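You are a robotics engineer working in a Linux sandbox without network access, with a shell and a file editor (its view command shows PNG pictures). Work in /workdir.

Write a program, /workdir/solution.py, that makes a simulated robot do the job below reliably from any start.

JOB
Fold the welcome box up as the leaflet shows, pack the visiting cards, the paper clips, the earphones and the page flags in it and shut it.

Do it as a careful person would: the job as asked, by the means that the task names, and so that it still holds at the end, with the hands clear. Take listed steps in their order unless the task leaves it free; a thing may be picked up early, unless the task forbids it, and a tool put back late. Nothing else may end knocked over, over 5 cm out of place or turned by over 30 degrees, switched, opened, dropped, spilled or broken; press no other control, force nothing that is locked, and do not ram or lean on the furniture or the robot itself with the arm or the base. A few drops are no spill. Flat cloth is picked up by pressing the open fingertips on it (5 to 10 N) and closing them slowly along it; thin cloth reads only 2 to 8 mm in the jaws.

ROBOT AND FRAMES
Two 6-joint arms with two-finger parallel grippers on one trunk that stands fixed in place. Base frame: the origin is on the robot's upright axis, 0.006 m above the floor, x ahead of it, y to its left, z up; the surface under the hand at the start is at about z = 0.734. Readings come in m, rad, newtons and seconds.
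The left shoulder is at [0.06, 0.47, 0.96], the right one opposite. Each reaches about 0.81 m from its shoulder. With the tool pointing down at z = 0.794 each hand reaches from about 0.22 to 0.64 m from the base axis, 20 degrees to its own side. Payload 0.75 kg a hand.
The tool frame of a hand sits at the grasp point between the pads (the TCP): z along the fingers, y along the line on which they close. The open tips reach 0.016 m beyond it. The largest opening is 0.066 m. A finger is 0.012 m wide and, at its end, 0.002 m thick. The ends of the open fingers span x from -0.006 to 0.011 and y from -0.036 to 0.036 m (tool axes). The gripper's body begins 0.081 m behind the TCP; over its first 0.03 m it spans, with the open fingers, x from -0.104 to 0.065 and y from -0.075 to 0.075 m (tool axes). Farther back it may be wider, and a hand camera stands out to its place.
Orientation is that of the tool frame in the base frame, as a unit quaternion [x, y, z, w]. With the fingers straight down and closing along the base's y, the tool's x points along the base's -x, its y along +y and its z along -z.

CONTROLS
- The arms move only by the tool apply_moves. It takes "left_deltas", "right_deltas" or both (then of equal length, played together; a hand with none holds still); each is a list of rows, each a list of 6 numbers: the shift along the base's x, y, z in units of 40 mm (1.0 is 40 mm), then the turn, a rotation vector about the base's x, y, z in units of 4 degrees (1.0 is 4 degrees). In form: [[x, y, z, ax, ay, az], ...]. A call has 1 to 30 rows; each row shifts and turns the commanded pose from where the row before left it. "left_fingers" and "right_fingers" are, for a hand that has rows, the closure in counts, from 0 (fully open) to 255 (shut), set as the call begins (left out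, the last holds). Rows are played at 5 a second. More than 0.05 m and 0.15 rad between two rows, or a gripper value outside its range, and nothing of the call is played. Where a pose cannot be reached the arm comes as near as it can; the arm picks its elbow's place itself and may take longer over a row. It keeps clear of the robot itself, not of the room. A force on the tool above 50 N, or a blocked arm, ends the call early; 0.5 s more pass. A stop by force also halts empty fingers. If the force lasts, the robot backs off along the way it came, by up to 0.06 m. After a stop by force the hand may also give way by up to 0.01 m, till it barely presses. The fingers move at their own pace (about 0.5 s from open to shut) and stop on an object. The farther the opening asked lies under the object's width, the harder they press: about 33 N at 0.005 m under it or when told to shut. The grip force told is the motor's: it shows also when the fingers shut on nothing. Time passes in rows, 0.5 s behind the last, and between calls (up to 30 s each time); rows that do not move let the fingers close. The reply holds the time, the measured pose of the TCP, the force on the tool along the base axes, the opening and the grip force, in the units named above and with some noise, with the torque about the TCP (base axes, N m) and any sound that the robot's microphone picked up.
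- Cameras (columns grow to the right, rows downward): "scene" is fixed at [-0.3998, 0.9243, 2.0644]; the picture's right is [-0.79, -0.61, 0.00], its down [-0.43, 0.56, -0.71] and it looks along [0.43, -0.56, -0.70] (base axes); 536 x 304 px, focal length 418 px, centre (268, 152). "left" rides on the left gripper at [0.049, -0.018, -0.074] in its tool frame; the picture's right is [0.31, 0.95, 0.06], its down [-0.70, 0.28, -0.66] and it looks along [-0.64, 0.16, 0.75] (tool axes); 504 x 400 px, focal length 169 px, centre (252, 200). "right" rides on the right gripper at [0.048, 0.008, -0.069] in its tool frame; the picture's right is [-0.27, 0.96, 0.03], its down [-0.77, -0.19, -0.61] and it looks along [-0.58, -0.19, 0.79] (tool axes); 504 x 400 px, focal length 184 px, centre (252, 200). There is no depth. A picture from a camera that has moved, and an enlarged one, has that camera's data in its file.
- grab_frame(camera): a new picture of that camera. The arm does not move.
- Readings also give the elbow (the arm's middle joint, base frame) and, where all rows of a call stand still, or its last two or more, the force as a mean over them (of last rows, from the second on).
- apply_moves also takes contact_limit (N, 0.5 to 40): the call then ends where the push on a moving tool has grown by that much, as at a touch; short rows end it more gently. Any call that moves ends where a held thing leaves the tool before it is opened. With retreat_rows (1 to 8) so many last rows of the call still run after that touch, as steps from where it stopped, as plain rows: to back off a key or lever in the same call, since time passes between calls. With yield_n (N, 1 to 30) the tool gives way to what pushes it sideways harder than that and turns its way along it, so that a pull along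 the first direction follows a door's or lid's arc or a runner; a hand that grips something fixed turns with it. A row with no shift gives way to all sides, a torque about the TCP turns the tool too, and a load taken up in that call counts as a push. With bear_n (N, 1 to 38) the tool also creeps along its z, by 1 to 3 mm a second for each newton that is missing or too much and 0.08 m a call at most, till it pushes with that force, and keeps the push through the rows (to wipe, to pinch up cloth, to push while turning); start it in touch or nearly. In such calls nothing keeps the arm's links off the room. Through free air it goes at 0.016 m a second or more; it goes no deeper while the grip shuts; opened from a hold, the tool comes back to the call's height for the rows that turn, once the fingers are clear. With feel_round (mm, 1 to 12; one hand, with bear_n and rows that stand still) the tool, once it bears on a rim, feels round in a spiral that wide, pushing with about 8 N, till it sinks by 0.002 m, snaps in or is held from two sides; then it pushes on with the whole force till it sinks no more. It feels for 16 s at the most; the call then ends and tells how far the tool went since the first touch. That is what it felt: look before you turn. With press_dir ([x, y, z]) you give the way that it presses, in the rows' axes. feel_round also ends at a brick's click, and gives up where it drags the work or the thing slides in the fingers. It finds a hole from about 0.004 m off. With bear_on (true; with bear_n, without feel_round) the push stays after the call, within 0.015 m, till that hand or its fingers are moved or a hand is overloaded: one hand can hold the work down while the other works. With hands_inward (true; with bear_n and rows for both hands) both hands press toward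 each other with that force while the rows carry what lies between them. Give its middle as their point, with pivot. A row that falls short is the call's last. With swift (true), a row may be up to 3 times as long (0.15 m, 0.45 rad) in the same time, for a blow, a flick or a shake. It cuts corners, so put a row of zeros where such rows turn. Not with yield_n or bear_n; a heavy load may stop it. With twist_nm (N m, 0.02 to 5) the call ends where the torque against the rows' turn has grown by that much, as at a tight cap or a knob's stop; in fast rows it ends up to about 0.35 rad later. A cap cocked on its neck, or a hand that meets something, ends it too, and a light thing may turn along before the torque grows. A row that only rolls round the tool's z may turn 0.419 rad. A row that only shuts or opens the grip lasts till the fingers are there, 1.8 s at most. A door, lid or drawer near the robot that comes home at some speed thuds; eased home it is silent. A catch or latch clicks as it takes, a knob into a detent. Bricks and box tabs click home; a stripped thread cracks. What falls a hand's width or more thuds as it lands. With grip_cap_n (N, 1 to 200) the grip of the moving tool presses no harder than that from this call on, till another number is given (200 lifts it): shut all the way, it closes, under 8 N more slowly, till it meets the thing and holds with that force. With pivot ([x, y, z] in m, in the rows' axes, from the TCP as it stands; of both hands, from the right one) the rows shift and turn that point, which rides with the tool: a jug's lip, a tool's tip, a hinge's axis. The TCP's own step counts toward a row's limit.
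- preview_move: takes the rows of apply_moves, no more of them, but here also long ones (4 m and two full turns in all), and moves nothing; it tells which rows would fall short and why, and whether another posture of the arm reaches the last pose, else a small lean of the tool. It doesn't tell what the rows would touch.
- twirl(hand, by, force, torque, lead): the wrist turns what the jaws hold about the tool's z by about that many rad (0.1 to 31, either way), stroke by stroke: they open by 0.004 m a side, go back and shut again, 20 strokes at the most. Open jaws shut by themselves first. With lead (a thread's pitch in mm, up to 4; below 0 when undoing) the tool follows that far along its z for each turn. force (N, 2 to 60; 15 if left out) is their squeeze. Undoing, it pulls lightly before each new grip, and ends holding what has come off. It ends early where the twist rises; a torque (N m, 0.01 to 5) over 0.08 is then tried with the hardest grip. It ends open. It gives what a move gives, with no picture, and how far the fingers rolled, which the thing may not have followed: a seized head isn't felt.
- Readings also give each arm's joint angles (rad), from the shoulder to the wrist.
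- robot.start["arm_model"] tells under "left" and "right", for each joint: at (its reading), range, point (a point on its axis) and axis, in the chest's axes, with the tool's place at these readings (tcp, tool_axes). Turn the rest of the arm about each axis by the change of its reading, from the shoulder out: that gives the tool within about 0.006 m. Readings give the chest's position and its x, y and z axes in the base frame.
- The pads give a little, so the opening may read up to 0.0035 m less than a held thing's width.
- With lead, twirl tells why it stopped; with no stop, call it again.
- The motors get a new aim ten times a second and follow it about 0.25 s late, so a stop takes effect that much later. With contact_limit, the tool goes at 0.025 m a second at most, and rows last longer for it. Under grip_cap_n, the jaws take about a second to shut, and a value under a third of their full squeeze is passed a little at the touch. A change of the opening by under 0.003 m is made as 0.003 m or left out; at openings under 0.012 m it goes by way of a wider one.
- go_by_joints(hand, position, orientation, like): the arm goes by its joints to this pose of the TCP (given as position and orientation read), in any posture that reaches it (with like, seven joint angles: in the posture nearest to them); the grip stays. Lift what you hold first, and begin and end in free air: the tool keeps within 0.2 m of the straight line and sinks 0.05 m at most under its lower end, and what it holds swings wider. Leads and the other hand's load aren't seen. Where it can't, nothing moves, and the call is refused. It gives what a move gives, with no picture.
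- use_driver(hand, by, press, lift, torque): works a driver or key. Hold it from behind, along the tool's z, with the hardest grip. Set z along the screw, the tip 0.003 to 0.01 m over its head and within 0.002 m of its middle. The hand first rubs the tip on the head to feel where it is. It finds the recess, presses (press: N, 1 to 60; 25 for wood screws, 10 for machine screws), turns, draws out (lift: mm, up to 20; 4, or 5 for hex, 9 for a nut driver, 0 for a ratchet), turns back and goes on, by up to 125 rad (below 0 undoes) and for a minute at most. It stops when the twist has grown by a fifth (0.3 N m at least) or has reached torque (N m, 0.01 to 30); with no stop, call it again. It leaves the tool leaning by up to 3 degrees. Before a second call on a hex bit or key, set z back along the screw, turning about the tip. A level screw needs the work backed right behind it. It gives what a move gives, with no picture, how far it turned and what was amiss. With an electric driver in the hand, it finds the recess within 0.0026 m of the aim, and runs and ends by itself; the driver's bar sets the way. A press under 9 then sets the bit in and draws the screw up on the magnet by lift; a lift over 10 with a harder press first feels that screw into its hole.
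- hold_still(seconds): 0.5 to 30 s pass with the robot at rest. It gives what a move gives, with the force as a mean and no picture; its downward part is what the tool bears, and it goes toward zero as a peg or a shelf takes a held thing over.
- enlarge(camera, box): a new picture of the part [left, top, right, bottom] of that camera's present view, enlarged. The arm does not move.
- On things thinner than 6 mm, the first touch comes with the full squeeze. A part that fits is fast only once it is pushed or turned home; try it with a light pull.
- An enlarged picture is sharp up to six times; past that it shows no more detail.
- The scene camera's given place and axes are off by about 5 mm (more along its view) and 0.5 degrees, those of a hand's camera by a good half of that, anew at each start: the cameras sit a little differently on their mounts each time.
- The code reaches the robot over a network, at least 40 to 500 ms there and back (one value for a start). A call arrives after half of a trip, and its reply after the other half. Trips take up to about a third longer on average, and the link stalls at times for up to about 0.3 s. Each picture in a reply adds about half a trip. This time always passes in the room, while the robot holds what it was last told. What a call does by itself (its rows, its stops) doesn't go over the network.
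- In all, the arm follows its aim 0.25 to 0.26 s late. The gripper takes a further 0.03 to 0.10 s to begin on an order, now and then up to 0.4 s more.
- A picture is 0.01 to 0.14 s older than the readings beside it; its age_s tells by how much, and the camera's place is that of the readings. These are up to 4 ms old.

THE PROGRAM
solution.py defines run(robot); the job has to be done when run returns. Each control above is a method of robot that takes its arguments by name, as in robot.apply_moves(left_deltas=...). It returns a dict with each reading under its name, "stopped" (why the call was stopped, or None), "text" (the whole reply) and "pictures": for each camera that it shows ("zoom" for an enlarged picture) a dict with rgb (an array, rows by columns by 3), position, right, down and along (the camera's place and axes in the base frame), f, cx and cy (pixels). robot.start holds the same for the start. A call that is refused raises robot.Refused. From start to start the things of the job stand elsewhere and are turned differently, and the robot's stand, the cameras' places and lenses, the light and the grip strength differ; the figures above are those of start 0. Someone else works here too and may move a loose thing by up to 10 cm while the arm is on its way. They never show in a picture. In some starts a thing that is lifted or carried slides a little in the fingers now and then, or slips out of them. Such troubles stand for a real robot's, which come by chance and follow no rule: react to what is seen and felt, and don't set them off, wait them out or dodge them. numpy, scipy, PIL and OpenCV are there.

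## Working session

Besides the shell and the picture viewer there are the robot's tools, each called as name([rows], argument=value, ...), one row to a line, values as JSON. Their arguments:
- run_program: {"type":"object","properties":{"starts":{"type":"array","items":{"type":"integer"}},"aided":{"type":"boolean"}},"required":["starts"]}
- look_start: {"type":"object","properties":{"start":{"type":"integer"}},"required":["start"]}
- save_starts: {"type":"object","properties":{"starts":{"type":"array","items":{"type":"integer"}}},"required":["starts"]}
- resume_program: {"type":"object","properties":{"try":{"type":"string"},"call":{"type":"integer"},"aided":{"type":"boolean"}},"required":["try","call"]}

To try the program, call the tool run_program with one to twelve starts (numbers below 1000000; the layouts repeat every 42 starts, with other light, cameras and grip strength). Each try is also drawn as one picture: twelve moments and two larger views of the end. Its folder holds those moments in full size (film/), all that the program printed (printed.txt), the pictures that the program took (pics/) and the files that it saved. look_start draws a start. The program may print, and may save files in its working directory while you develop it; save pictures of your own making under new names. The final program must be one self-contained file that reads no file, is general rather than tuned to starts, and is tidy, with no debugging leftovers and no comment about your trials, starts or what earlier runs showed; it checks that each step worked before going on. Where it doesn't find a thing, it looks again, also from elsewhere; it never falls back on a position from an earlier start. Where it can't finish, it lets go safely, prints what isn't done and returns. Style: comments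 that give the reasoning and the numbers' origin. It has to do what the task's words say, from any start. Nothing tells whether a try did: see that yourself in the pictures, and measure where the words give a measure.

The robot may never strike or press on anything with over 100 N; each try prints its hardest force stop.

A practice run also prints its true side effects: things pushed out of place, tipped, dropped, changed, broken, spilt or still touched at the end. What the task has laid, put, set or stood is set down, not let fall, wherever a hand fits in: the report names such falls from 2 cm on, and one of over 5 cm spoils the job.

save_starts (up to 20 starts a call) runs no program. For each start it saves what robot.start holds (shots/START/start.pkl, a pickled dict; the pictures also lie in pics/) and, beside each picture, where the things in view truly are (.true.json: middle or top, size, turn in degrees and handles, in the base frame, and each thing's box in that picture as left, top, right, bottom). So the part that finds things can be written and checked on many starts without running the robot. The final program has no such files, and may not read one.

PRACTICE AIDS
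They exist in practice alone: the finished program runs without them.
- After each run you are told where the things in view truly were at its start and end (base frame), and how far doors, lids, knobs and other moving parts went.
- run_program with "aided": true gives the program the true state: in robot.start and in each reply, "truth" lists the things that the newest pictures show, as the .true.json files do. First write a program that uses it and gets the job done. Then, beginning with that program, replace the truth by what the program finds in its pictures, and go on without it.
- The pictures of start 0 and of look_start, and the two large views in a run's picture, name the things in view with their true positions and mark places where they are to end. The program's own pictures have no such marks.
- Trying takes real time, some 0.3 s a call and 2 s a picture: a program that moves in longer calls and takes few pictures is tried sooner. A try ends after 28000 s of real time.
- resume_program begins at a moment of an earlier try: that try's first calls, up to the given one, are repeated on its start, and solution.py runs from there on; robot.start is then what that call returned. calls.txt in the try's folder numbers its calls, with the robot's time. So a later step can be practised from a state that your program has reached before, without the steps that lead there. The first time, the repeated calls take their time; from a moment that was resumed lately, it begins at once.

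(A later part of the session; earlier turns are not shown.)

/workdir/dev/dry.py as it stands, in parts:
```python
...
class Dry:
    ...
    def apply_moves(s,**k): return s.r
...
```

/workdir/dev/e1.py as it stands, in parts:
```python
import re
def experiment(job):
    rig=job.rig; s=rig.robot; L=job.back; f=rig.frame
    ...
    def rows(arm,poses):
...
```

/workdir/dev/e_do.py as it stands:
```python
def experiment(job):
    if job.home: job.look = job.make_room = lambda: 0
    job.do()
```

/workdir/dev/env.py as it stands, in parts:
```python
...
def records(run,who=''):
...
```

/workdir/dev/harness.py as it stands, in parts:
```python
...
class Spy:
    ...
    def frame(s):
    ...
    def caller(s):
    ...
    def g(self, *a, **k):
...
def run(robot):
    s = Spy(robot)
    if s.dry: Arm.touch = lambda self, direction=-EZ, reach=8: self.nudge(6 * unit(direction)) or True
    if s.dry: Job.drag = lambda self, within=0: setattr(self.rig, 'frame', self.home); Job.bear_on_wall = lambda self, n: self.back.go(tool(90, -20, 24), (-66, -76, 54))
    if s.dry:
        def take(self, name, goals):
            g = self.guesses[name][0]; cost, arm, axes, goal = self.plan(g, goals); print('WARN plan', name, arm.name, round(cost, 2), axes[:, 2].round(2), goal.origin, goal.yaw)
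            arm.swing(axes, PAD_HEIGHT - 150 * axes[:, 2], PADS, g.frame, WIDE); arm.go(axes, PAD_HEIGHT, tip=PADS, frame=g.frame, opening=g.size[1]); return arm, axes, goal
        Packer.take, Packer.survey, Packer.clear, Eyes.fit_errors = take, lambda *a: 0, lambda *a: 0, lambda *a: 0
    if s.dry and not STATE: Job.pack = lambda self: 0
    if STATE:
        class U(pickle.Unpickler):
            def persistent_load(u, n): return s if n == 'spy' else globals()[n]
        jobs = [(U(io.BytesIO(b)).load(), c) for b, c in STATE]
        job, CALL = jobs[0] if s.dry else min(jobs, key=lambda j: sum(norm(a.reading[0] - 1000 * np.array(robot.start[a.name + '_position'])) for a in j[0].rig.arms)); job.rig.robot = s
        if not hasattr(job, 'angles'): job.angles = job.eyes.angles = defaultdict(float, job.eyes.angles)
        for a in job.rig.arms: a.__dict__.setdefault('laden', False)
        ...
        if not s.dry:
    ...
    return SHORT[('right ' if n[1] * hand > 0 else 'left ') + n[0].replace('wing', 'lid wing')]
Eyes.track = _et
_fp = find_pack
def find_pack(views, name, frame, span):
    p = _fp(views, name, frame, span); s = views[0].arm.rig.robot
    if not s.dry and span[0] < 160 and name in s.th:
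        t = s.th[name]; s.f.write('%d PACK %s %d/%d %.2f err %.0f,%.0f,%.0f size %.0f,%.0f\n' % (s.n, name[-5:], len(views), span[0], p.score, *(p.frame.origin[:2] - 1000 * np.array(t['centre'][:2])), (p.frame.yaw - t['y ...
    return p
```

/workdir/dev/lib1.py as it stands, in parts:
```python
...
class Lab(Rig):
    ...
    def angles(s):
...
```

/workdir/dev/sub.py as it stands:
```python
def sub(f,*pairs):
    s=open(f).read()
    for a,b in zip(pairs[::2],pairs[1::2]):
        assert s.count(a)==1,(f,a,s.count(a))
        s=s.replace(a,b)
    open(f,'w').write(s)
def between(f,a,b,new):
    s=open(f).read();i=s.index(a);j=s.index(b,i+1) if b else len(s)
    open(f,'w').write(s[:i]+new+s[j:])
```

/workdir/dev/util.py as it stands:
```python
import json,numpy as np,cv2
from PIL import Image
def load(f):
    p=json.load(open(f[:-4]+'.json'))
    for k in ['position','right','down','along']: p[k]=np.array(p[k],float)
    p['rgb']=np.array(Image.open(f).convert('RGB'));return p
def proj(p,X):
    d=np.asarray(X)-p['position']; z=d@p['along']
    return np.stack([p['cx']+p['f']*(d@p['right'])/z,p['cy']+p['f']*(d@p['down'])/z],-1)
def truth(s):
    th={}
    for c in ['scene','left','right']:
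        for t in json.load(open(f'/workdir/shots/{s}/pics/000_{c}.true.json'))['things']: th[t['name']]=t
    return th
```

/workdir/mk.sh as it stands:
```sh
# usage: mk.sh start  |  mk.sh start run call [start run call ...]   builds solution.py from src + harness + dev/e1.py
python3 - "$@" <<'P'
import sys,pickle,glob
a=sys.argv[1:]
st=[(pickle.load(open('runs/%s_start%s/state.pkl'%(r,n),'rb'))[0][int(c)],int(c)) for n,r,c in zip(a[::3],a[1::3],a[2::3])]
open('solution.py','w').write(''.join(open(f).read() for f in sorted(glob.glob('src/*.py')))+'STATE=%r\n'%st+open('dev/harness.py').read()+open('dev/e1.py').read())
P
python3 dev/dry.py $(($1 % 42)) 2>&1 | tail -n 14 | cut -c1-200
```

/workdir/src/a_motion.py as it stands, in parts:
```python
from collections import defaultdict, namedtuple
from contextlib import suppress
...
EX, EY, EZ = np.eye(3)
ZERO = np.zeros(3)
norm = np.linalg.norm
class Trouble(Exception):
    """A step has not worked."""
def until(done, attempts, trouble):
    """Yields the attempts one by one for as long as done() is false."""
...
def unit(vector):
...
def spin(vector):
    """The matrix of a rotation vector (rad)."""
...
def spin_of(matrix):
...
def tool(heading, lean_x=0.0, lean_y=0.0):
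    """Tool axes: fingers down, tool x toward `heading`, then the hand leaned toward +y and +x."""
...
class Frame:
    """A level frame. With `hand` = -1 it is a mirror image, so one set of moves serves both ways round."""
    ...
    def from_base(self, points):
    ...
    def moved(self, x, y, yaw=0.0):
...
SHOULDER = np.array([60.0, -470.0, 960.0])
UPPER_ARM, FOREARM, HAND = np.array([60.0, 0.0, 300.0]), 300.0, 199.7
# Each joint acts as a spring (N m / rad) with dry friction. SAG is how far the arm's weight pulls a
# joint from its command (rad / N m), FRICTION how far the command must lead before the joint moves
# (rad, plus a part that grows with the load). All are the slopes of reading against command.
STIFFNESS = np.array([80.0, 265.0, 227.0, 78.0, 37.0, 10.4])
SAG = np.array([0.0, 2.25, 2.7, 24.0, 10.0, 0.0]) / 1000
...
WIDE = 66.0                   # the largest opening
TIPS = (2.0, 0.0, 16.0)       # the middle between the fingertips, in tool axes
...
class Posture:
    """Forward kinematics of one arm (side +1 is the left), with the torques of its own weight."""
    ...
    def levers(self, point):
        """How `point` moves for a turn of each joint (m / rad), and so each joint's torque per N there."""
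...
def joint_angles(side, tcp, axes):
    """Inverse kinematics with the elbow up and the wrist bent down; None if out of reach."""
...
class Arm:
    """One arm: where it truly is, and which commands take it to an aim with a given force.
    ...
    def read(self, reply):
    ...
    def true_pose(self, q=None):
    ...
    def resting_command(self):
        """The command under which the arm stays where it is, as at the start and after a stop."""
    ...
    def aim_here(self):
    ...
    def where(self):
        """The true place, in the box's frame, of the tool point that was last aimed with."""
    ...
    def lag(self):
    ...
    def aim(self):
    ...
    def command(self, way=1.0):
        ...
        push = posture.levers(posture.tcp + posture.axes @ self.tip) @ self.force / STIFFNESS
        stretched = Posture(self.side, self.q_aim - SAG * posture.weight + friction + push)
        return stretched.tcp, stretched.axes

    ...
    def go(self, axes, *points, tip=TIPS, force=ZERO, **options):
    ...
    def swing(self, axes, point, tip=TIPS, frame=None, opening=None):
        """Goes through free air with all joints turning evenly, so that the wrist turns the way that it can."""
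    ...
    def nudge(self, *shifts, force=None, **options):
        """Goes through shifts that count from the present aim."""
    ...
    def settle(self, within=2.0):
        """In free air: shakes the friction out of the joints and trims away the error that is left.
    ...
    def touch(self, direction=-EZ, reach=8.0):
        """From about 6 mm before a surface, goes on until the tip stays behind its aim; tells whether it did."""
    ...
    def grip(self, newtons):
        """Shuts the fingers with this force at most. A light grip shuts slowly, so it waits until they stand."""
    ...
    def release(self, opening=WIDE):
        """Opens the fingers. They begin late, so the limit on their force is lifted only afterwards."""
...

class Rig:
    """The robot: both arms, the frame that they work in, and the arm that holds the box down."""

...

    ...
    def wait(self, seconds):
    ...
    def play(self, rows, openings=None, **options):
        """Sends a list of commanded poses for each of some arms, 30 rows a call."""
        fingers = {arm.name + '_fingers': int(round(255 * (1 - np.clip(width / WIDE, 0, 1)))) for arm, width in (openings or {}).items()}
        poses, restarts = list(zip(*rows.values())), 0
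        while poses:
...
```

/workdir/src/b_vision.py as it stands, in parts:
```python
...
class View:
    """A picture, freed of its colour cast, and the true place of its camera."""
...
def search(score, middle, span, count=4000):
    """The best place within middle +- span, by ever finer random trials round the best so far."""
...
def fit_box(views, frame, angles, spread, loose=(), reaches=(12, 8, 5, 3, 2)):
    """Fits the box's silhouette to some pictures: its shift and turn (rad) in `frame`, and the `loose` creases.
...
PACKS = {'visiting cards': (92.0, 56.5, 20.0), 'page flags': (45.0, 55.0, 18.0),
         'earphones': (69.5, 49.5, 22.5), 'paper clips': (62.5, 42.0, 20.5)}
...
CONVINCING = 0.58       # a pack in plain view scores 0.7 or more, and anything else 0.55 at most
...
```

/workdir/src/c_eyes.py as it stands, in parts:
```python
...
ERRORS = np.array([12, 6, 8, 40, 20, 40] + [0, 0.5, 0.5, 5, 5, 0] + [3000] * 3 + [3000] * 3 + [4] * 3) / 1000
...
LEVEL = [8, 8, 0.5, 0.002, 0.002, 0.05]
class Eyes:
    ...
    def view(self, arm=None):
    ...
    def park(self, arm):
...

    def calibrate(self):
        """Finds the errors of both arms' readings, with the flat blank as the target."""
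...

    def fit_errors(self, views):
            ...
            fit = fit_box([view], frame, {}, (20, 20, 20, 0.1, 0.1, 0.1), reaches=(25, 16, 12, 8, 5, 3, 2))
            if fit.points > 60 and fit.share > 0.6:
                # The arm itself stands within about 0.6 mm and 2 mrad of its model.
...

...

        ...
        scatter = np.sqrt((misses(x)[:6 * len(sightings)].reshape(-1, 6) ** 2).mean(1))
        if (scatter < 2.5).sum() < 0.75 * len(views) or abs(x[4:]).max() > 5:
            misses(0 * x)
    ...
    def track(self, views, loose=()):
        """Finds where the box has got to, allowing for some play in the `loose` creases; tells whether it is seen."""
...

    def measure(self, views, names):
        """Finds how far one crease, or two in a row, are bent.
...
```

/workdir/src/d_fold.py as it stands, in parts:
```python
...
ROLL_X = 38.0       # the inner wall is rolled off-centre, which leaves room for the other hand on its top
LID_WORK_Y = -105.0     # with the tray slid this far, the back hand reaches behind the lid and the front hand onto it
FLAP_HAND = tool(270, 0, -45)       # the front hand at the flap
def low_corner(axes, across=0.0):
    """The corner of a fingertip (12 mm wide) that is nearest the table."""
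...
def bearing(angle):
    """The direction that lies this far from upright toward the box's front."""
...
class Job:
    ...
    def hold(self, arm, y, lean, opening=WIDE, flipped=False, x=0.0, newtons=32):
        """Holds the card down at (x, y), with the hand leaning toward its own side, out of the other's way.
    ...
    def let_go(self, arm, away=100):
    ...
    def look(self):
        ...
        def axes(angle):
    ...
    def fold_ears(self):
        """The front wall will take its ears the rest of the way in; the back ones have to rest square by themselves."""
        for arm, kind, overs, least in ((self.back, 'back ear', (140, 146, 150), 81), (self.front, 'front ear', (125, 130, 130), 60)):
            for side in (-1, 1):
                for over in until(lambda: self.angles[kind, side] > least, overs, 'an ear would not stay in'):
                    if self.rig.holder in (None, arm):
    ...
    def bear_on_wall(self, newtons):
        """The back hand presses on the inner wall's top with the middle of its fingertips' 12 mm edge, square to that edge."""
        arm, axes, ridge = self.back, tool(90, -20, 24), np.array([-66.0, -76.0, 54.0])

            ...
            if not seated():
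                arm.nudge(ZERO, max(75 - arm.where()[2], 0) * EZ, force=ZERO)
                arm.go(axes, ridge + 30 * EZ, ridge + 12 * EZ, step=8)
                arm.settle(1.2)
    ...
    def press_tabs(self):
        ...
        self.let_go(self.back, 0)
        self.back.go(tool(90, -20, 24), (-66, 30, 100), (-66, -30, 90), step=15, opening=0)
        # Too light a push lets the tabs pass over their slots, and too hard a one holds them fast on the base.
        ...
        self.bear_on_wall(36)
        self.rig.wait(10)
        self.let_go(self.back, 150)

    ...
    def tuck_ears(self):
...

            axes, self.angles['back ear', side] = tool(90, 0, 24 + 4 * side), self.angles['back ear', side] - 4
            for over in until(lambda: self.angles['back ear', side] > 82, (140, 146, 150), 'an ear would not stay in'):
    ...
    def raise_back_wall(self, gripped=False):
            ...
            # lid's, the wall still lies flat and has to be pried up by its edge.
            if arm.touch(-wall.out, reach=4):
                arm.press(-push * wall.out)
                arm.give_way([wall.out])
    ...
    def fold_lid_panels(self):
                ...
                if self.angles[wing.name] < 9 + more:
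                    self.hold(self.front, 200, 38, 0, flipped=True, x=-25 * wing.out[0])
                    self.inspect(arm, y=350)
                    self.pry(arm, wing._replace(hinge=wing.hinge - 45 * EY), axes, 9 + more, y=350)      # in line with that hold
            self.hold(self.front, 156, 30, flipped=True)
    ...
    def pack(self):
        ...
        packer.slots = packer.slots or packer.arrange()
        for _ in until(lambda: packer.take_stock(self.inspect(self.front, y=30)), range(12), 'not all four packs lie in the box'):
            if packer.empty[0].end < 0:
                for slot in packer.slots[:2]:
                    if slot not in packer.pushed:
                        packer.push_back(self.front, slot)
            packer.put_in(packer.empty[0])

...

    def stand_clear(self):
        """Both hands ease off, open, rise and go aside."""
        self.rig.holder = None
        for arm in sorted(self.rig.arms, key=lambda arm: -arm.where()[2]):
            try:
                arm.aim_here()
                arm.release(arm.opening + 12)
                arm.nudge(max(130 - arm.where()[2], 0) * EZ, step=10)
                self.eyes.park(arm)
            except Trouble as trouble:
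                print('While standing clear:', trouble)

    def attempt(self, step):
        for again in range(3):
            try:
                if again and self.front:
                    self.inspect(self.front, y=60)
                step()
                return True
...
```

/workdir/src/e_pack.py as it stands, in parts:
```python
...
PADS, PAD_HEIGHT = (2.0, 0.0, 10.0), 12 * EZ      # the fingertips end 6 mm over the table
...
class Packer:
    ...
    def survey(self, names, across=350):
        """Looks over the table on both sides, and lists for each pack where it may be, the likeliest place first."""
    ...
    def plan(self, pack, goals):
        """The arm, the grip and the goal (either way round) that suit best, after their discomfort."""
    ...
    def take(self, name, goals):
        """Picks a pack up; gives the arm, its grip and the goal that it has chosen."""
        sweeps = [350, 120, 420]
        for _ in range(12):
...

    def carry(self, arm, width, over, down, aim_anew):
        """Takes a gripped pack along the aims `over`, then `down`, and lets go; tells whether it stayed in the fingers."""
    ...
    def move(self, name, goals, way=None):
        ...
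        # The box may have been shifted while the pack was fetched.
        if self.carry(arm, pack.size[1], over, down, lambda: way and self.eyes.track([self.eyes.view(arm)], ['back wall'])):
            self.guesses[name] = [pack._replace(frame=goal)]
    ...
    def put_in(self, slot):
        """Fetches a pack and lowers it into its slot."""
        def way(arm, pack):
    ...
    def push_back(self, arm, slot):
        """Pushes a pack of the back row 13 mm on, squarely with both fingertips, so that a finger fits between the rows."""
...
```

```bash
cd /workdir && cp dev/e_do.py dev/e1.py && cat dev/dry.py && python3 - <<'EOF'
exec(open('dev/env.py').read())
import json
print(sorted(round(1000*truth(n)['welcome box']['centre'][2]-1.5) for n in range(20)))
def q(side,p,axes,tip,f,z):
    T=np.array([406+p[0],p[1],z+p[2]])-axes@np.array(tip); q=joint_angles(side,T,axes); P=Posture(side,q)
    return '%.3f/%.3f e%.2f'%(q[1],(q-SAG*P.weight+P.levers(T)@f/STIFFNESS)[1]+.012,q[2])
for z in (735,743):
  for y in (95,83,75,65):
    a=tool(90,0,-38); print(z,y,q(-1,(25,y,2),a,low_corner(a),np.array([0,0,-32.]),z),q(-1,(25,y,2),a,low_corner(a),np.array([-10,0,-32.]),z),q(-1,(-25,y,2),a,low_corner(a),np.array([10,0,-32.]),z),'lean30',q(-1,(0,y-44,2),tool(90,0,-30),TIPS,np.array([0,10,-32.]),z))
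  for w in (-105,-115,-125): print(w,'ear',q(1,(60,w+40,28),tool(90,0,28),TIPS,ZERO,z),'wall',q(1,(0,w+112,3),tool(90,0,8),TIPS,-10*EZ,z))
  print('sides',q(-1,(25,50,2),tool(-90,0,-40),TIPS,-32*EZ,z),'tabs',q(1,(-66,-76,52),tool(90,-30,24),TIPS,-36*bearing(-18),z),q(1,(-66,-76,52),tool(90,-20,24),TIPS,-36*bearing(-18),z))
EOF
```

```text
import sys,pickle,importlib.util,numpy as np,io,contextlib
sys.path.insert(0,'dev')
n=int(sys.argv[1])
class Dry:
    Refused=KeyError
    def __init__(s):
        s.start=pickle.load(open(f'shots/{n}/start.pkl','rb'));s.r=dict(s.start);s.r['text']='heard: click, click';s.r['stopped']=None
    def apply_moves(s,**k): return s.r
    def hold_still(s,**k): return s.r
    def grab_frame(s,**k): return dict(pictures=s.r['pictures'])
    def enlarge(s,**k): return dict(pictures={'zoom':s.r['pictures']['scene']})
b=io.StringIO(); sys.path.insert(0,'.'); import solution
try:
    with contextlib.redirect_stdout(b): solution.run(Dry())
finally: print('\n'.join(l for l in b.getvalue().split('\n') if 'UNREACH' in l or 'WARN' in l)[:1800] or 'dry ok')
[732, 734, 734, 734, 734, 736, 736, 738, 742, 742, 742, 744, 744, 744, 746, 748, 748, 748, 750, 750]
735 95 1.140/1.209 e0.85 1.140/1.214 e0.85 1.013/1.075 e1.12 lean30 0.972/1.030 e1.15
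735 83 1.098/1.166 e0.94 1.098/1.171 e0.94 0.980/1.041 e1.18 lean30 0.942/0.999 e1.21
735 75 1.073/1.140 e0.99 1.073/1.145 e0.99 0.960/1.020 e1.23 lean30 0.923/0.980 e1.25
735 65 1.044/1.110 e1.05 1.044/1.116 e1.05 0.936/0.996 e1.28 lean30 0.901/0.957 e1.30
-105 ear 1.198/1.186 e0.57 wall 0.983/0.994 e1.02
-115 ear 1.281/1.269 e0.40 wall 1.016/1.028 e0.95Traceback (most recent call last):
  File "<stdin>", line 10, in <module>
  File "<stdin>", line 5, in q
  File "<string>", line 112, in __init__
TypeError: 'NoneType' object is not subscriptable
```

```bash
cd /workdir && cat > dev/t23.py <<'EOF'
# joint margins of every step in a dry run, at table height argv[2]
import sys,pickle,numpy as np,io,contextlib
src=open('dev/dry.py').read(); exec(src[:src.index('b=io.StringIO')]); sys.path.insert(0,'.'); import solution as S
Z=float(sys.argv[2]); M={}
fb=S.Eyes.find_blank
def f(self): fb(self); self.rig.frame.origin[2]=Z
S.Eyes.find_blank=f
c0=S.Arm.command
def cmd(self,way=1.0):
    T,A=c0(self,way); k=(self.rig.robot.caller().replace('.settle','').replace('.touch',''),self.name[0]); P=S.Posture(self.side,self.q_aim); r=P.joint_points[3]-P.joint_points[0]; r=S.unit(r*[1,1,0]); m=0
    for m in range(0,42,2):
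        q=S.joint_angles(self.side,T+m*r,A)
        if q is None or q[1]>1.215: break
    q=S.joint_angles(self.side,T,A); q=self.q_aim if q is None else q
    M[k]=np.minimum(M.get(k,99),[m,3.107-q[2],3.054-abs(q[3]),2.199-q[4],q[4],3.054-abs(q[5])]); return T,A
S.Arm.command=cmd
with contextlib.redirect_stdout(io.StringIO()): S.run(Dry())
for k,v in M.items():
    if v[0]<34 or v[1:].min()<.2: print(*k,'reach %d'%v[0],*['%s %.2f'%(n,x) for n,x in zip(('elbow','roll','pitchmax','pitch0','twist'),v[1:]) if x<.2])
EOF
sh mk.sh 9; python3 dev/t23.py 9 731; echo; python3 dev/t23.py 9 751
```

```text
WARN 106 fold_sides.fold hands 8 table 15 platform 95 [-64, 55, 32] [0, -52, 3]
hold r reach 16
hold.press r reach 0
_in.inspect r reach 0
fold_sides.pry l reach 20
pry l reach 24
hold.let_go r reach 2
fold_sides.fold l reach 22
fold l reach 22
fold_lid_panels.hold r reach 14
fold_lid_panels.pry r reach 0

hold r reach 22
hold.press r reach 10
_in.inspect l reach 28
_in.inspect r reach 10
fold_sides.pry l reach 26
pry l reach 28
hold.let_go r reach 10
fold_sides.fold l reach 26
fold l reach 26
fold_lid_panels.hold r reach 20
fold_lid_panels.pry r reach 8
```

```bash
cd /workdir && cp -r src src_old75 && python3 - <<'EOF'
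exec(open('dev/sub.py').read())
A='src/a_motion.py'
sub(A,"from collections import defaultdict","import re\nfrom collections import defaultdict",
"UPPER_ARM, FOREARM, HAND = np.array([60.0, 0.0, 300.0]), 300.0, 199.7\n","UPPER_ARM, FOREARM, HAND = np.array([60.0, 0.0, 300.0]), 300.0, 199.7\nSHOULDER_END = 1.22\n",
"""        stretched = Posture(self.side, self.q_aim - SAG * posture.weight + friction + push)
""","""        unloaded = self.q_aim - SAG * posture.weight + friction
        # Far out, the push is eased so that the shoulder's command stays within its range.
        stretched = Posture(self.side, unloaded + push * np.clip((SHOULDER_END - unloaded[1]) / max(push[1], 1e-9), 0, 1))
""")
between(A,"        poses, restarts = list(zip(*rows.values())), 0",None,
'''        path, restarts = [[arm.sent for arm in rows]], 0
        for poses in zip(*rows.values()):
            path += in_rows(path[-1], poses)
        while len(path) > 1:
            deltas = {arm.name + '_deltas': [np.append((to[0] - at[0]) / 40, np.degrees(spin_of(to[1] @ at[1].T)) / 4).tolist()
                                             for at, to in zip(own, own[1:])] for arm, own in zip(rows, zip(*path[:31]))}
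            try:
                reply = self.robot.apply_moves(**deltas, **fingers, **options)
            except self.robot.Refused as refusal:
                raise Trouble(refusal) from refusal
            self.take(reply)
            stop, short = reply['stopped'], re.search(r'(\\w+) hand out of reach.*?row (\\d+).*short by ([\\d.]+) m.*', reply['text'])
            row = int(re.search(r'row (\\d+)|$', stop)[1] or 1) if stop else int(short[2]) if short else min(len(path) - 1, 30)
            for arm, before, pose in zip(rows, path[row - 1], path[row]):
                arm.sent = arm.resting_command() if stop else pose
                if short and short[1] == arm.name and not stop:       # the call has ended with this row only partly gone
                    arm.sent = blend(pose, before, min(1000 * float(short[3]) / (norm(pose[0] - before[0]) + 1e-9), 1))
            # Card that springs from between the fingers also counts as a lost load: then the path just goes on.
            lost = bool(stop) and 'left the tool' in stop
            if lost and restarts < 4 and not any(arm.laden for arm in rows):
                here = [arm.sent for arm in rows]
                path, restarts = [here, *in_rows(here, path[row]), *path[row + 1:]], restarts + 1
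            elif stop or short:
                for arm in rows:
                    arm.aim_here()
                    arm.laden &= not lost
                raise Trouble(stop or short[0])
            else:
                path = path[row:]
''')
sub(A,'''class Rig:
''','''def blend(start, goal, part):
    """The pose, as place and axes, that lies this part of the way from one pose to another."""
    return start[0] + part * (goal[0] - start[0]), spin(part * spin_of(goal[1] @ start[1].T)) @ start[1]


def in_rows(starts, goals):
    """The way of some arms from one pose each to another, cut into rows: a row may be 50 mm and 0.15 rad long."""
    count = int(1 + max(max(norm(to[0] - at[0]) / 48, norm(spin_of(to[1] @ at[1].T)) / 0.145) for at, to in zip(starts, goals)))
    return [[blend(at, to, (row + 1) / count) for at, to in zip(starts, goals)] for row in range(count)]


class Rig:
''')
D='src/d_fold.py'
sub(D,"arm, axes, ridge = self.back, tool(90, -20, 24), np.array([-66.0, -76.0, 54.0])","arm, axes, ridge = self.back, RIDGE_HAND, RIDGE",
"""                arm.nudge(ZERO, max(75 - arm.where()[2], 0) * EZ, force=ZERO)
                arm.go(axes, ridge + 30 * EZ, ridge + 12 * EZ, step=8)""","""                arm.nudge(ZERO, max(72 - arm.where()[2], 0) * EZ, force=ZERO)
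                arm.go(axes, ridge + 20 * EZ, ridge + 12 * EZ, step=8)""",
"""        self.back.go(tool(90, -20, 24), (-66, 30, 100), (-66, -30, 90), step=15, opening=0)""",
"""        way = [RIDGE + (-10, 106, 46), RIDGE + (-10, 46, 30), RIDGE + 20 * EZ]
        self.back.go(RIDGE_HAND, *way, step=15, opening=0)""",
"""        self.rig.wait(10)
        self.let_go(self.back, 150)""","""        self.rig.wait(10)
        self.back.go(RIDGE_HAND, self.back.aim().point, *way[::-1], (-60, 100, 140), step=15)""",
"""LID_WORK_Y =""","""# Where the back hand presses on the rolled wall. It leans so far toward the robot because the
# robot keeps its two hands apart by their readings, with some 40 mm to spare.
RIDGE, RIDGE_HAND = np.array([-66.0, -76.0, 54.0]), tool(90, -30, 24)
LID_WORK_Y =""",
"tool(90, 0, 24 + 4 * side), self.angles['back ear', side] - 4","tool(90, 0, 32 + 4 * side), self.angles['back ear', side] - 4",
"self.hold(self.front, 200, 38, 0, flipped=True","self.hold(self.front, 186, 38, 0, flipped=True",
"wing.hinge - 45 * EY","wing.hinge - 52 * EY",
"""            if arm.touch(-wall.out, reach=4):
                arm.press""","""            arm.go(axes, (0, 120, 2), tip=tip, step=2)
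            if arm.where()[1] > 127:
                arm.press""",
'''        """The front wall will take its ears the rest of the way in; the back ones have to rest square by themselves."""
        for arm, kind, overs, least in ((self.back, 'back ear', (140, 146, 150), 81), (self.front, 'front ear', (125, 130, 130), 60)):
            for side in (-1, 1):
                for over in until(lambda: self.angles[kind, side] > least, overs, 'an ear would not stay in'):''',
'''        """The ears have to rest about square: one that stands out comes down on its wall and jams it."""
        for arm, kind in ((self.back, 'back ear'), (self.front, 'front ear')):
            for side in (-1, 1):
                for over in until(lambda: self.angles[kind, side] > 81, (140, 146, 150), 'an ear would not stay in'):''',
"""            if packer.empty[0].end < 0:
                for slot in packer.slots[:2]:
                    if slot not in packer.pushed:
                        packer.push_back(self.front, slot)
            packer.put_in(packer.empty[0])""",
"""            in_the_way = [slot for slot in packer.slots[:2] if packer.empty[0].end < 0 and slot not in packer.pushed]
            if in_the_way:
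                packer.push_back(self.front, in_the_way[0])
            else:
                packer.put_in(packer.empty[0])""","range(12), 'not all four","range(14), 'not all four")
between(D,"    def stand_clear(self):","    def attempt(",'''    def stand_clear(self):
        """Both hands ease off, set down what they hold, rise and go aside; the upper one goes first."""
        self.rig.holder, left = None, sorted(self.rig.arms, key=lambda arm: -arm.where()[2])
        for _ in range(2):      # one hand may have been in the other's way
            for arm in left[:]:
                try:
                    arm.aim_here()
                    if arm.laden:
                        arm.touch(reach=arm.where()[2])
                    arm.release(arm.opening + 12)
                    arm.nudge(max(130 - arm.where()[2], 0) * EZ, step=10)
                    self.eyes.park(arm)
                    arm.settle(4)
                    left.remove(arm)
                except Trouble as trouble:
                    print('While standing clear:', trouble)

''')
C='src/c_eyes.py'
sub(C,"    def measure(self, views, names):",'''    def glance(self, arm):
        """Checks the box's place past a pack in the hand, which hides too much of it for a wider search."""
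        fit = fit_box([self.view(arm)], self.rig.frame, self.angles, LEVEL + [15], ['back wall'])
        if fit.points < 12 or fit.share < 0.7:
            raise Trouble('the box is no longer where it was')
        if np.trace(fit.covariance[:2, :2]) < 1:      # else only edges of one direction are in view
            self.rig.frame = self.rig.frame.moved(*fit.shift[:2], np.degrees(fit.swing[2]))

    def measure(self, views, names):''')
E='src/e_pack.py'
sub(E,"lambda: way and self.eyes.track([self.eyes.view(arm)], ['back wall'])","lambda: way and self.eyes.glance(arm)")
between(E,"        sweeps = [350, 120, 420]","    def carry(",'''        sweeps = [350, 350, 120, 420, 250]
        for _ in range(12):
            if not self.guesses[name]:
                if not sweeps:
                    break
                self.survey([name], sweeps.pop(0))
                continue
            guess, *others = self.guesses[name]
            self.guesses[name] = [pack for pack in others if norm(pack.frame.origin - guess.frame.origin) > 30]
            cost, arm, axes, goal = self.plan(guess, goals)
            if cost > 4:
                continue
            for other in self.rig.arms:
                if other is not arm and abs(other.tcp[1]) < 300:
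                    self.eyes.park(other)
            arm.swing(axes, PAD_HEIGHT - 150 * axes[:, 2], PADS, guess.frame, WIDE)
            pack = self.grasp(arm, guess, axes)
            if pack:
                self.guesses[name] = [pack]
                return arm, axes, goal
            arm.nudge((160 - arm.where()[2]) * EZ)
        raise Trouble('the %s could not be picked up' % name)

    def grasp(self, arm, guess, axes):
        """Grips a pack by its sides; gives it as it was last seen if the jaws have stopped at its width."""
        def seen_near(pack, within):
            seen = find_pack([self.eyes.view(arm)], pack.name, pack.frame, (20, 20))
            # It may have been moved at any time, and a finger must not come down on it.
            if seen.score > CONVINCING and max(norm(seen.frame.origin - pack.frame.origin), abs(seen.frame.yaw - pack.frame.yaw)) < within:
                return seen

        arm.swing(axes, PAD_HEIGHT - 90 * axes[:, 2], PADS, guess.frame)
        pack = seen_near(guess, 25)
        if not pack:
            return None
        arm.go(axes, PAD_HEIGHT + 28 * EZ, tip=PADS, frame=pack.frame, opening=pack.size[1] + 16)
        arm.settle(1.2)
        if not seen_near(pack, 6):
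            return None
        arm.nudge(-28 * EZ, step=5)
        if arm.lag()[2] > -6:       # else a finger stands on the pack
            arm.grip(6)     # a light carton may crack at twice that, and it weighs under 1 N
            if abs(arm.opening - pack.size[1]) < 6:
                return pack
        arm.release()
        return None

''')
sub('dev/harness.py',"self.back.go(tool(90, -20, 24), (-66, -76, 54))","self.back.go(RIDGE_HAND, RIDGE, force=-36 * bearing(-18))")
EOF
sed -n '/    def play/,$p' src/a_motion.py | head -12; sh mk.sh 9; python3 dev/t23.py 9 731; grep -h "^[0-9]* .*STOP" runs/07[2-5]*/log.txt | sed 's/^[0-9]* \([a-z_.]*\) .*STOP/\1/' | sort | uniq -c
```

```text
    def play(self, rows, openings=None, **options):
        """Sends a list of commanded poses for each of some arms, 30 rows a call."""
        fingers = {arm.name + '_fingers': int(round(255 * (1 - np.clip(width / WIDE, 0, 1)))) for arm, width in (openings or {}).items()}
        path, restarts = [[arm.sent for arm in rows]], 0
        for poses in zip(*rows.values()):
            path += in_rows(path[-1], poses)
        while len(path) > 1:
            deltas = {arm.name + '_deltas': [np.append((to[0] - at[0]) / 40, np.degrees(spin_of(to[1] @ at[1].T)) / 4).tolist()
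                                             for at, to in zip(own, own[1:])] for arm, own in zip(rows, zip(*path[:31]))}
            try:
                reply = self.robot.apply_moves(**deltas, **fingers, **options)
            except self.robot.Refused as refusal:
WARN 106 fold_sides.fold hands 8 table 15 platform 95 [-64, 55, 32] [0, -52, 3]
253 UNREACH lock_front_wall.press_tabs left [-47.  29. 116.] [0.92, 0.38, 1.91, 0.77, 0.2, -1.43]
hold r reach 26
hold.press r reach 12
_in.inspect r reach 12
fold_sides.pry l reach 20
pry l reach 24
hold.let_go r reach 14
fold_sides.fold l reach 22
fold l reach 22
lock_front_wall.press_tabs l reach 40 pitch0 0.13
fold_lid_panels.hold r reach 24
fold_lid_panels.pry r reach 12
      1 attempt.drag stopped in row 13 (right hand): the held thing left the tool; the comm
      2 attempt.drag stopped in row 4 (right hand): the held thing left the tool; the comma
      1 attempt.stand_clear stopped in row 5 (right hand): the arm was blocked (hand on the other 
      2 fold_sides.pry stopped in row 6 (left hand): the arm was blocked (hand on something o
      1 fold_sides.pry stopped in row 7 (right hand): the force on the tool passed its limit 
      1 lock_front_wall.pinch_walls stopped in row 3 (left hand): the held thing left the tool; the comman
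      1 lock_front_wall.pinch_walls stopped in row 3 (right hand): the held thing left the tool; the comma
      1 lock_front_wall.pinch_walls stopped in row 4 (right hand): the held thing left the tool; the comma
      1 lock_front_wall.roll_inner_wall stopped in row 2 (left hand): the held thing left the tool; the comman
      3 lock_front_wall.roll_inner_wall stopped in row 2 (right hand): the held thing left the tool; the comma
      1 lock_front_wall.roll_inner_wall stopped in row 3 (left hand): the held thing left the tool; the comman
      3 lock_front_wall.roll_inner_wall stopped in row 3 (right hand): the held thing left the tool; the comma
      1 move.carry stopped in row 6 (right hand): the held thing left the tool; the comma
```

```bash
cd /workdir && python3 - <<'EOF'
exec(open('dev/sub.py').read())
sub('src/d_fold.py',"        self.back.go(RIDGE_HAND, *way, step=15, opening=0)","        self.back.swing(RIDGE_HAND, way[0], opening=0)\n        self.back.go(RIDGE_HAND, *way, step=15)",
 "*way[::-1], (-60, 100, 140), step=15)","*way[::-1], step=15)")
sub('dev/harness.py',"Eyes.track = _et\n","""Eyes.track = _et
_gl = Eyes.glance
def _eg(self, arm):
    s = self.rig.robot
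    if s.dry: return
    _gl(self, arm); g = s.frame(); h = self.rig.frame
    s.f.write('%d TRACK glance err %.0f,%.0f,%.1f\\n' % (s.n, *(h.origin - g.origin)[:2], h.yaw - g.yaw))
Eyes.glance = _eg
""")
EOF
sh mk.sh 9; python3 dev/t23.py 9 731 | grep tabs; cat > /tmp/a.py <<'EOF'
exec(open('dev/env.py').read())
for run in sys.argv[1:]:
    o=[]
    for r in records(run,'carry'):
        v=r['view']; name=min(PACKS,key=lambda k:norm(1000*np.array(r['th'][k]['centre'])-v.place)); T,A=v.arm.true_pose(v.q)
        f=Frame(T+A@PADS-PAD_HEIGHT,r['job'].rig.frame.yaw); p=find_pack([v],name,f,(20,20)); o.append('%s %.2f %.0f,%.0f,%.0f'%(name[-5:],p.score,*f.from_base(p.frame.origin)[:2],p.frame.yaw-f.yaw))
    print(*o,sep=' | ')
EOF
python3 /tmp/a.py 075_start4 075_start6 075_start8 075_start10 075_start12 075_start13
```

```text
WARN 106 fold_sides.fold hands 8 table 15 platform 95 [-64, 55, 32] [0, -52, 3]
hones 0.77 6,1,1 | clips 0.83 -1,-0,0 | cards 0.75 -1,0,-0 | flags 0.24 -23,-0,77
cards 0.81 3,0,-1 | flags 0.56 0,-2,5 | hones 0.65 -4,-1,-1 | clips 0.69 0,-1,-1
hones 0.75 -2,1,-2 | clips 0.81 0,-1,1 | cards 0.55 -11,-3,4 | flags 0.74 5,1,-2
hones 0.78 2,1,-0 | clips 0.80 1,-1,1 | cards 0.85 -1,1,-0 | flags 0.70 -0,-0,1
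cards 0.70 -1,1,1 | flags 0.65 -2,0,3 | hones 0.67 -0,1,1 | clips 0.77 -2,-1,1
cards 0.78 0,-1,1 | flags 0.75 -2,-0,-1 | hones 0.66 -0,1,1 | clips 0.75 -2,0,0
```

```bash
cd /workdir && cat > dev/t24.py <<'EOF'
exec(open('dev/env.py').read())
src=open('src/c_eyes.py').read().replace("        if (scatter < 2.5)","        print(len(sightings),np.sort(scatter)[::-1][:8],'max err %.1f at %d'%(abs(x[4:]).max(),abs(x[4:]).argmax()%21),x[:4])\n        if (scatter < 2.5)").replace("            if fit.points > 60 and","            if not (fit.points > 60 and fit.share > .6): print('bad',views.index(view),fit.points,round(fit.share,2),end='; ')\n            if fit.points > 60 and")
exec(src)
for run in sys.argv[1:]:
    R=records(run,'calibrate')
    for k in range(0,len(R),20):
        j=R[k+19]['job']; arms={a.name:a for a in j.rig.arms}; V=[View(r['pic'],j.eyes.white[r['cam']],arms[r['cam']]) for r in R[k:k+20]]; print(run,end=' ')
        try: j.eyes.fit_errors(V)
        except Trouble as t: print(t)
EOF
python3 dev/t24.py 075_start4 075_start11 075_start12
```

```text
075_start4 20 [43.9 28.4  5.7  4.5  3.2  3.1  2.5  2.3] max err 12.0 at 1 [ -0.9 -20.8   3.4   1.1]
the looks at the blank do not agree
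075_start4 20 [43.6  1.1  0.9  0.9  0.7  0.6  0.6  0.6] max err 2.7 at 3 [-16.3  -2.2   5.1  -1.6]
075_start11 bad 5 45 0.29; 19 [2.5 1.7 1.4 1.2 1.1 0.8 0.8 0.6] max err 3.3 at 13 [16.9  5.2  6.2 -4.6]
075_start12 20 [6.9 1.6 1.  1.  1.  0.8 0.7 0.7] max err 1.7 at 5 [-2.8 -9.5  2.6 -1. ]
```

```bash
cd /workdir && python3 - <<'EOF'
exec(open('dev/sub.py').read())
between('src/c_eyes.py',"        x = optimize.least_squares(misses, np.ones","        # All misses count","""        x = np.ones(4 + 2 * len(ERRORS))
        for tolerance in (30, 8, 2):      # a look that has fitted the wrong edges counts for less and less
            x = optimize.least_squares(misses, x, loss='cauchy', f_scale=tolerance, max_nfev=10).x
""")
between('src/e_pack.py',"        arm.go(axes, PAD_HEIGHT + 28 * EZ, tip=PADS, frame=pack.frame, opening","        arm.nudge(-28 * EZ, step=5)","""        arm.go(axes, PAD_HEIGHT + 28 * EZ, tip=PADS, frame=pack.frame, opening=pack.size[1] + 16)
        arm.settle(1.2)
""")
between('src/e_pack.py',"        def seen_near(pack, within):","        arm.go(axes, PAD_HEIGHT + 28 * EZ","""        def look(pack, height, within):
            arm.swing(axes, PAD_HEIGHT + 28 * EZ - height * axes[:, 2], PADS, pack.frame)
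            seen = find_pack([self.eyes.view(arm)], pack.name, pack.frame, (20, 20))
            there = max(norm(seen.frame.origin - pack.frame.origin), abs(seen.frame.yaw - pack.frame.yaw)) < within
            return seen if there and seen.score > CONVINCING else None

        # It may be moved at any time, and a finger must not come down on it: so a last look follows from just
        # over it. There the fingers may hide it; then a look from higher up decides.
        pack = look(guess, 60, 25)
        if not (pack and (look(pack, 5, 6) or look(pack, 60, 6))):
            return None
""")
EOF
sed -n '/    def grasp/,/    def carry/p' src/e_pack.py; time python3 dev/t24.py 075_start4 075_start11 075_start12 074_start4 075_start6 075_start8 075_start9 075_start10 075_start13 072_start7 072_start16 068_start2 068_start0 2>&1 | cut -c1-150
```

```text
    def grasp(self, arm, guess, axes):
        """Grips a pack by its sides; gives it as it was last seen if the jaws have stopped at its width."""
        def look(pack, height, within):
            arm.swing(axes, PAD_HEIGHT + 28 * EZ - height * axes[:, 2], PADS, pack.frame)
            seen = find_pack([self.eyes.view(arm)], pack.name, pack.frame, (20, 20))
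            there = max(norm(seen.frame.origin - pack.frame.origin), abs(seen.frame.yaw - pack.frame.yaw)) < within
            return seen if there and seen.score > CONVINCING else None

        # It may be moved at any time, and a finger must not come down on it: so a last look follows from just
        # over it. There the fingers may hide it; then a look from higher up decides.
        pack = look(guess, 60, 25)
        if not (pack and (look(pack, 5, 6) or look(pack, 60, 6))):
            return None
        arm.go(axes, PAD_HEIGHT + 28 * EZ, tip=PADS, frame=pack.frame, opening=pack.size[1] + 16)
        arm.settle(1.2)
        arm.nudge(-28 * EZ, step=5)
        if arm.lag()[2] > -6:       # else a finger stands on the pack
            arm.grip(6)     # a light carton may crack at twice that, and it weighs under 1 N
            if abs(arm.opening - pack.size[1]) < 6:
                return pack
        arm.release()
        return None

    def carry(self, arm, width, over, down, aim_anew):
075_start4 20 [44.6 29.5  5.7  1.1  1.   0.9  0.8  0.8] max err 2.8 at 3 [ -6.2 -27.4   4.2   0.6]
075_start4 20 [43.5  1.2  0.9  0.9  0.7  0.6  0.6  0.6] max err 2.7 at 3 [-17.   -1.3   4.1  -1.5]
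075_start11 bad 5 45 0.29; 19 [2.5 1.7 1.4 1.2 1.1 0.8 0.8 0.6] max err 3.3 at 13 [16.9 11.3  6.2 -4.6]
075_start12 20 [6.9 1.6 1.  1.  1.  0.8 0.7 0.7] max err 1.7 at 5 [-2.8 -9.5  2.6 -1. ]
074_start4 20 [42.8 13.2  1.1  0.8  0.8  0.8  0.7  0.7] max err 2.7 at 3 [ -5.8 -27.1   3.5   0.6]
074_start4 20 [9.6 1.3 1.  0.9 0.8 0.8 0.7 0.6] max err 2.7 at 3 [-18.9  -1.    4.3  -1.9]
075_start6 20 [0.9 0.9 0.8 0.8 0.8 0.8 0.7 0.6] max err 1.6 at 0 [-4.  -5.5  3.2 -0.1]
075_start8 20 [1.4 0.9 0.9 0.8 0.8 0.8 0.8 0.7] max err 1.9 at 15 [-11.3   3.6   8.    1.9]
075_start9 20 [1.  0.9 0.8 0.8 0.7 0.7 0.6 0.6] max err 3.3 at 17 [-3.1  5.2  8.6  1.8]
075_start10 20 [1.8 1.5 1.4 0.9 0.8 0.7 0.7 0.7] max err 2.7 at 4 [-14.    5.5   4.   -2.7]
075_start13 20 [1.2 1.2 0.9 0.9 0.8 0.8 0.8 0.6] max err 2.3 at 5 [-1.7 11.2 -2.  -1.7]
072_start7 bad 18 58 0.98; 19 [1.1 1.  1.  0.9 0.7 0.7 0.7 0.6] max err 1.4 at 4 [-16.6   5.7  11.    0.1]
072_start16 20 [1.5 1.2 1.2 1.1 1.1 1.  0.8 0.8] max err 2.0 at 16 [  2.7 -10.6   8.9   1.5]
068_start2 20 [1.  1.  0.8 0.8 0.7 0.6 0.6 0.6] max err 2.4 at 3 [-14.2  15.1   0.4   0.3]
068_start0 20 [3.9 0.8 0.7 0.7 0.6 0.5 0.5 0.5] max err 2.1 at 3 [ 7.9 -9.  -5.7 -0.4]
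real	3m8.254s
user	3m31.856s
sys	0m2.416s
```

```bash
cd /workdir
sh mk.sh 9 075 750; sh mk.sh 9
```

```text
Traceback (most recent call last):
  File "/workdir/dev/dry.py", line 14, in <module>
    with contextlib.redirect_stdout(b): solution.run(Dry())
                                        ~~~~~~~~~~~~^^^^^^^
  File "/workdir/solution.py", line 1969, in run
    finally: s.close()
             ~~~~~~~^^
  File "/workdir/solution.py", line 1898, in close
    s.states[s.n] = freeze(s.job); s.f.close()
                    ~~~~~~^^^^^^^
  File "/workdir/solution.py", line 1849, in freeze
    b = io.BytesIO(); _P(b).dump(o); return b.getvalue()
                      ~~~~~~~~~~^^^
AttributeError: Can't get local object 'experiment.<locals>.<lambda>'
WARN 106 fold_sides.fold hands 8 table 15 platform 95 [-64, 55, 32] [0, -52, 3]
```

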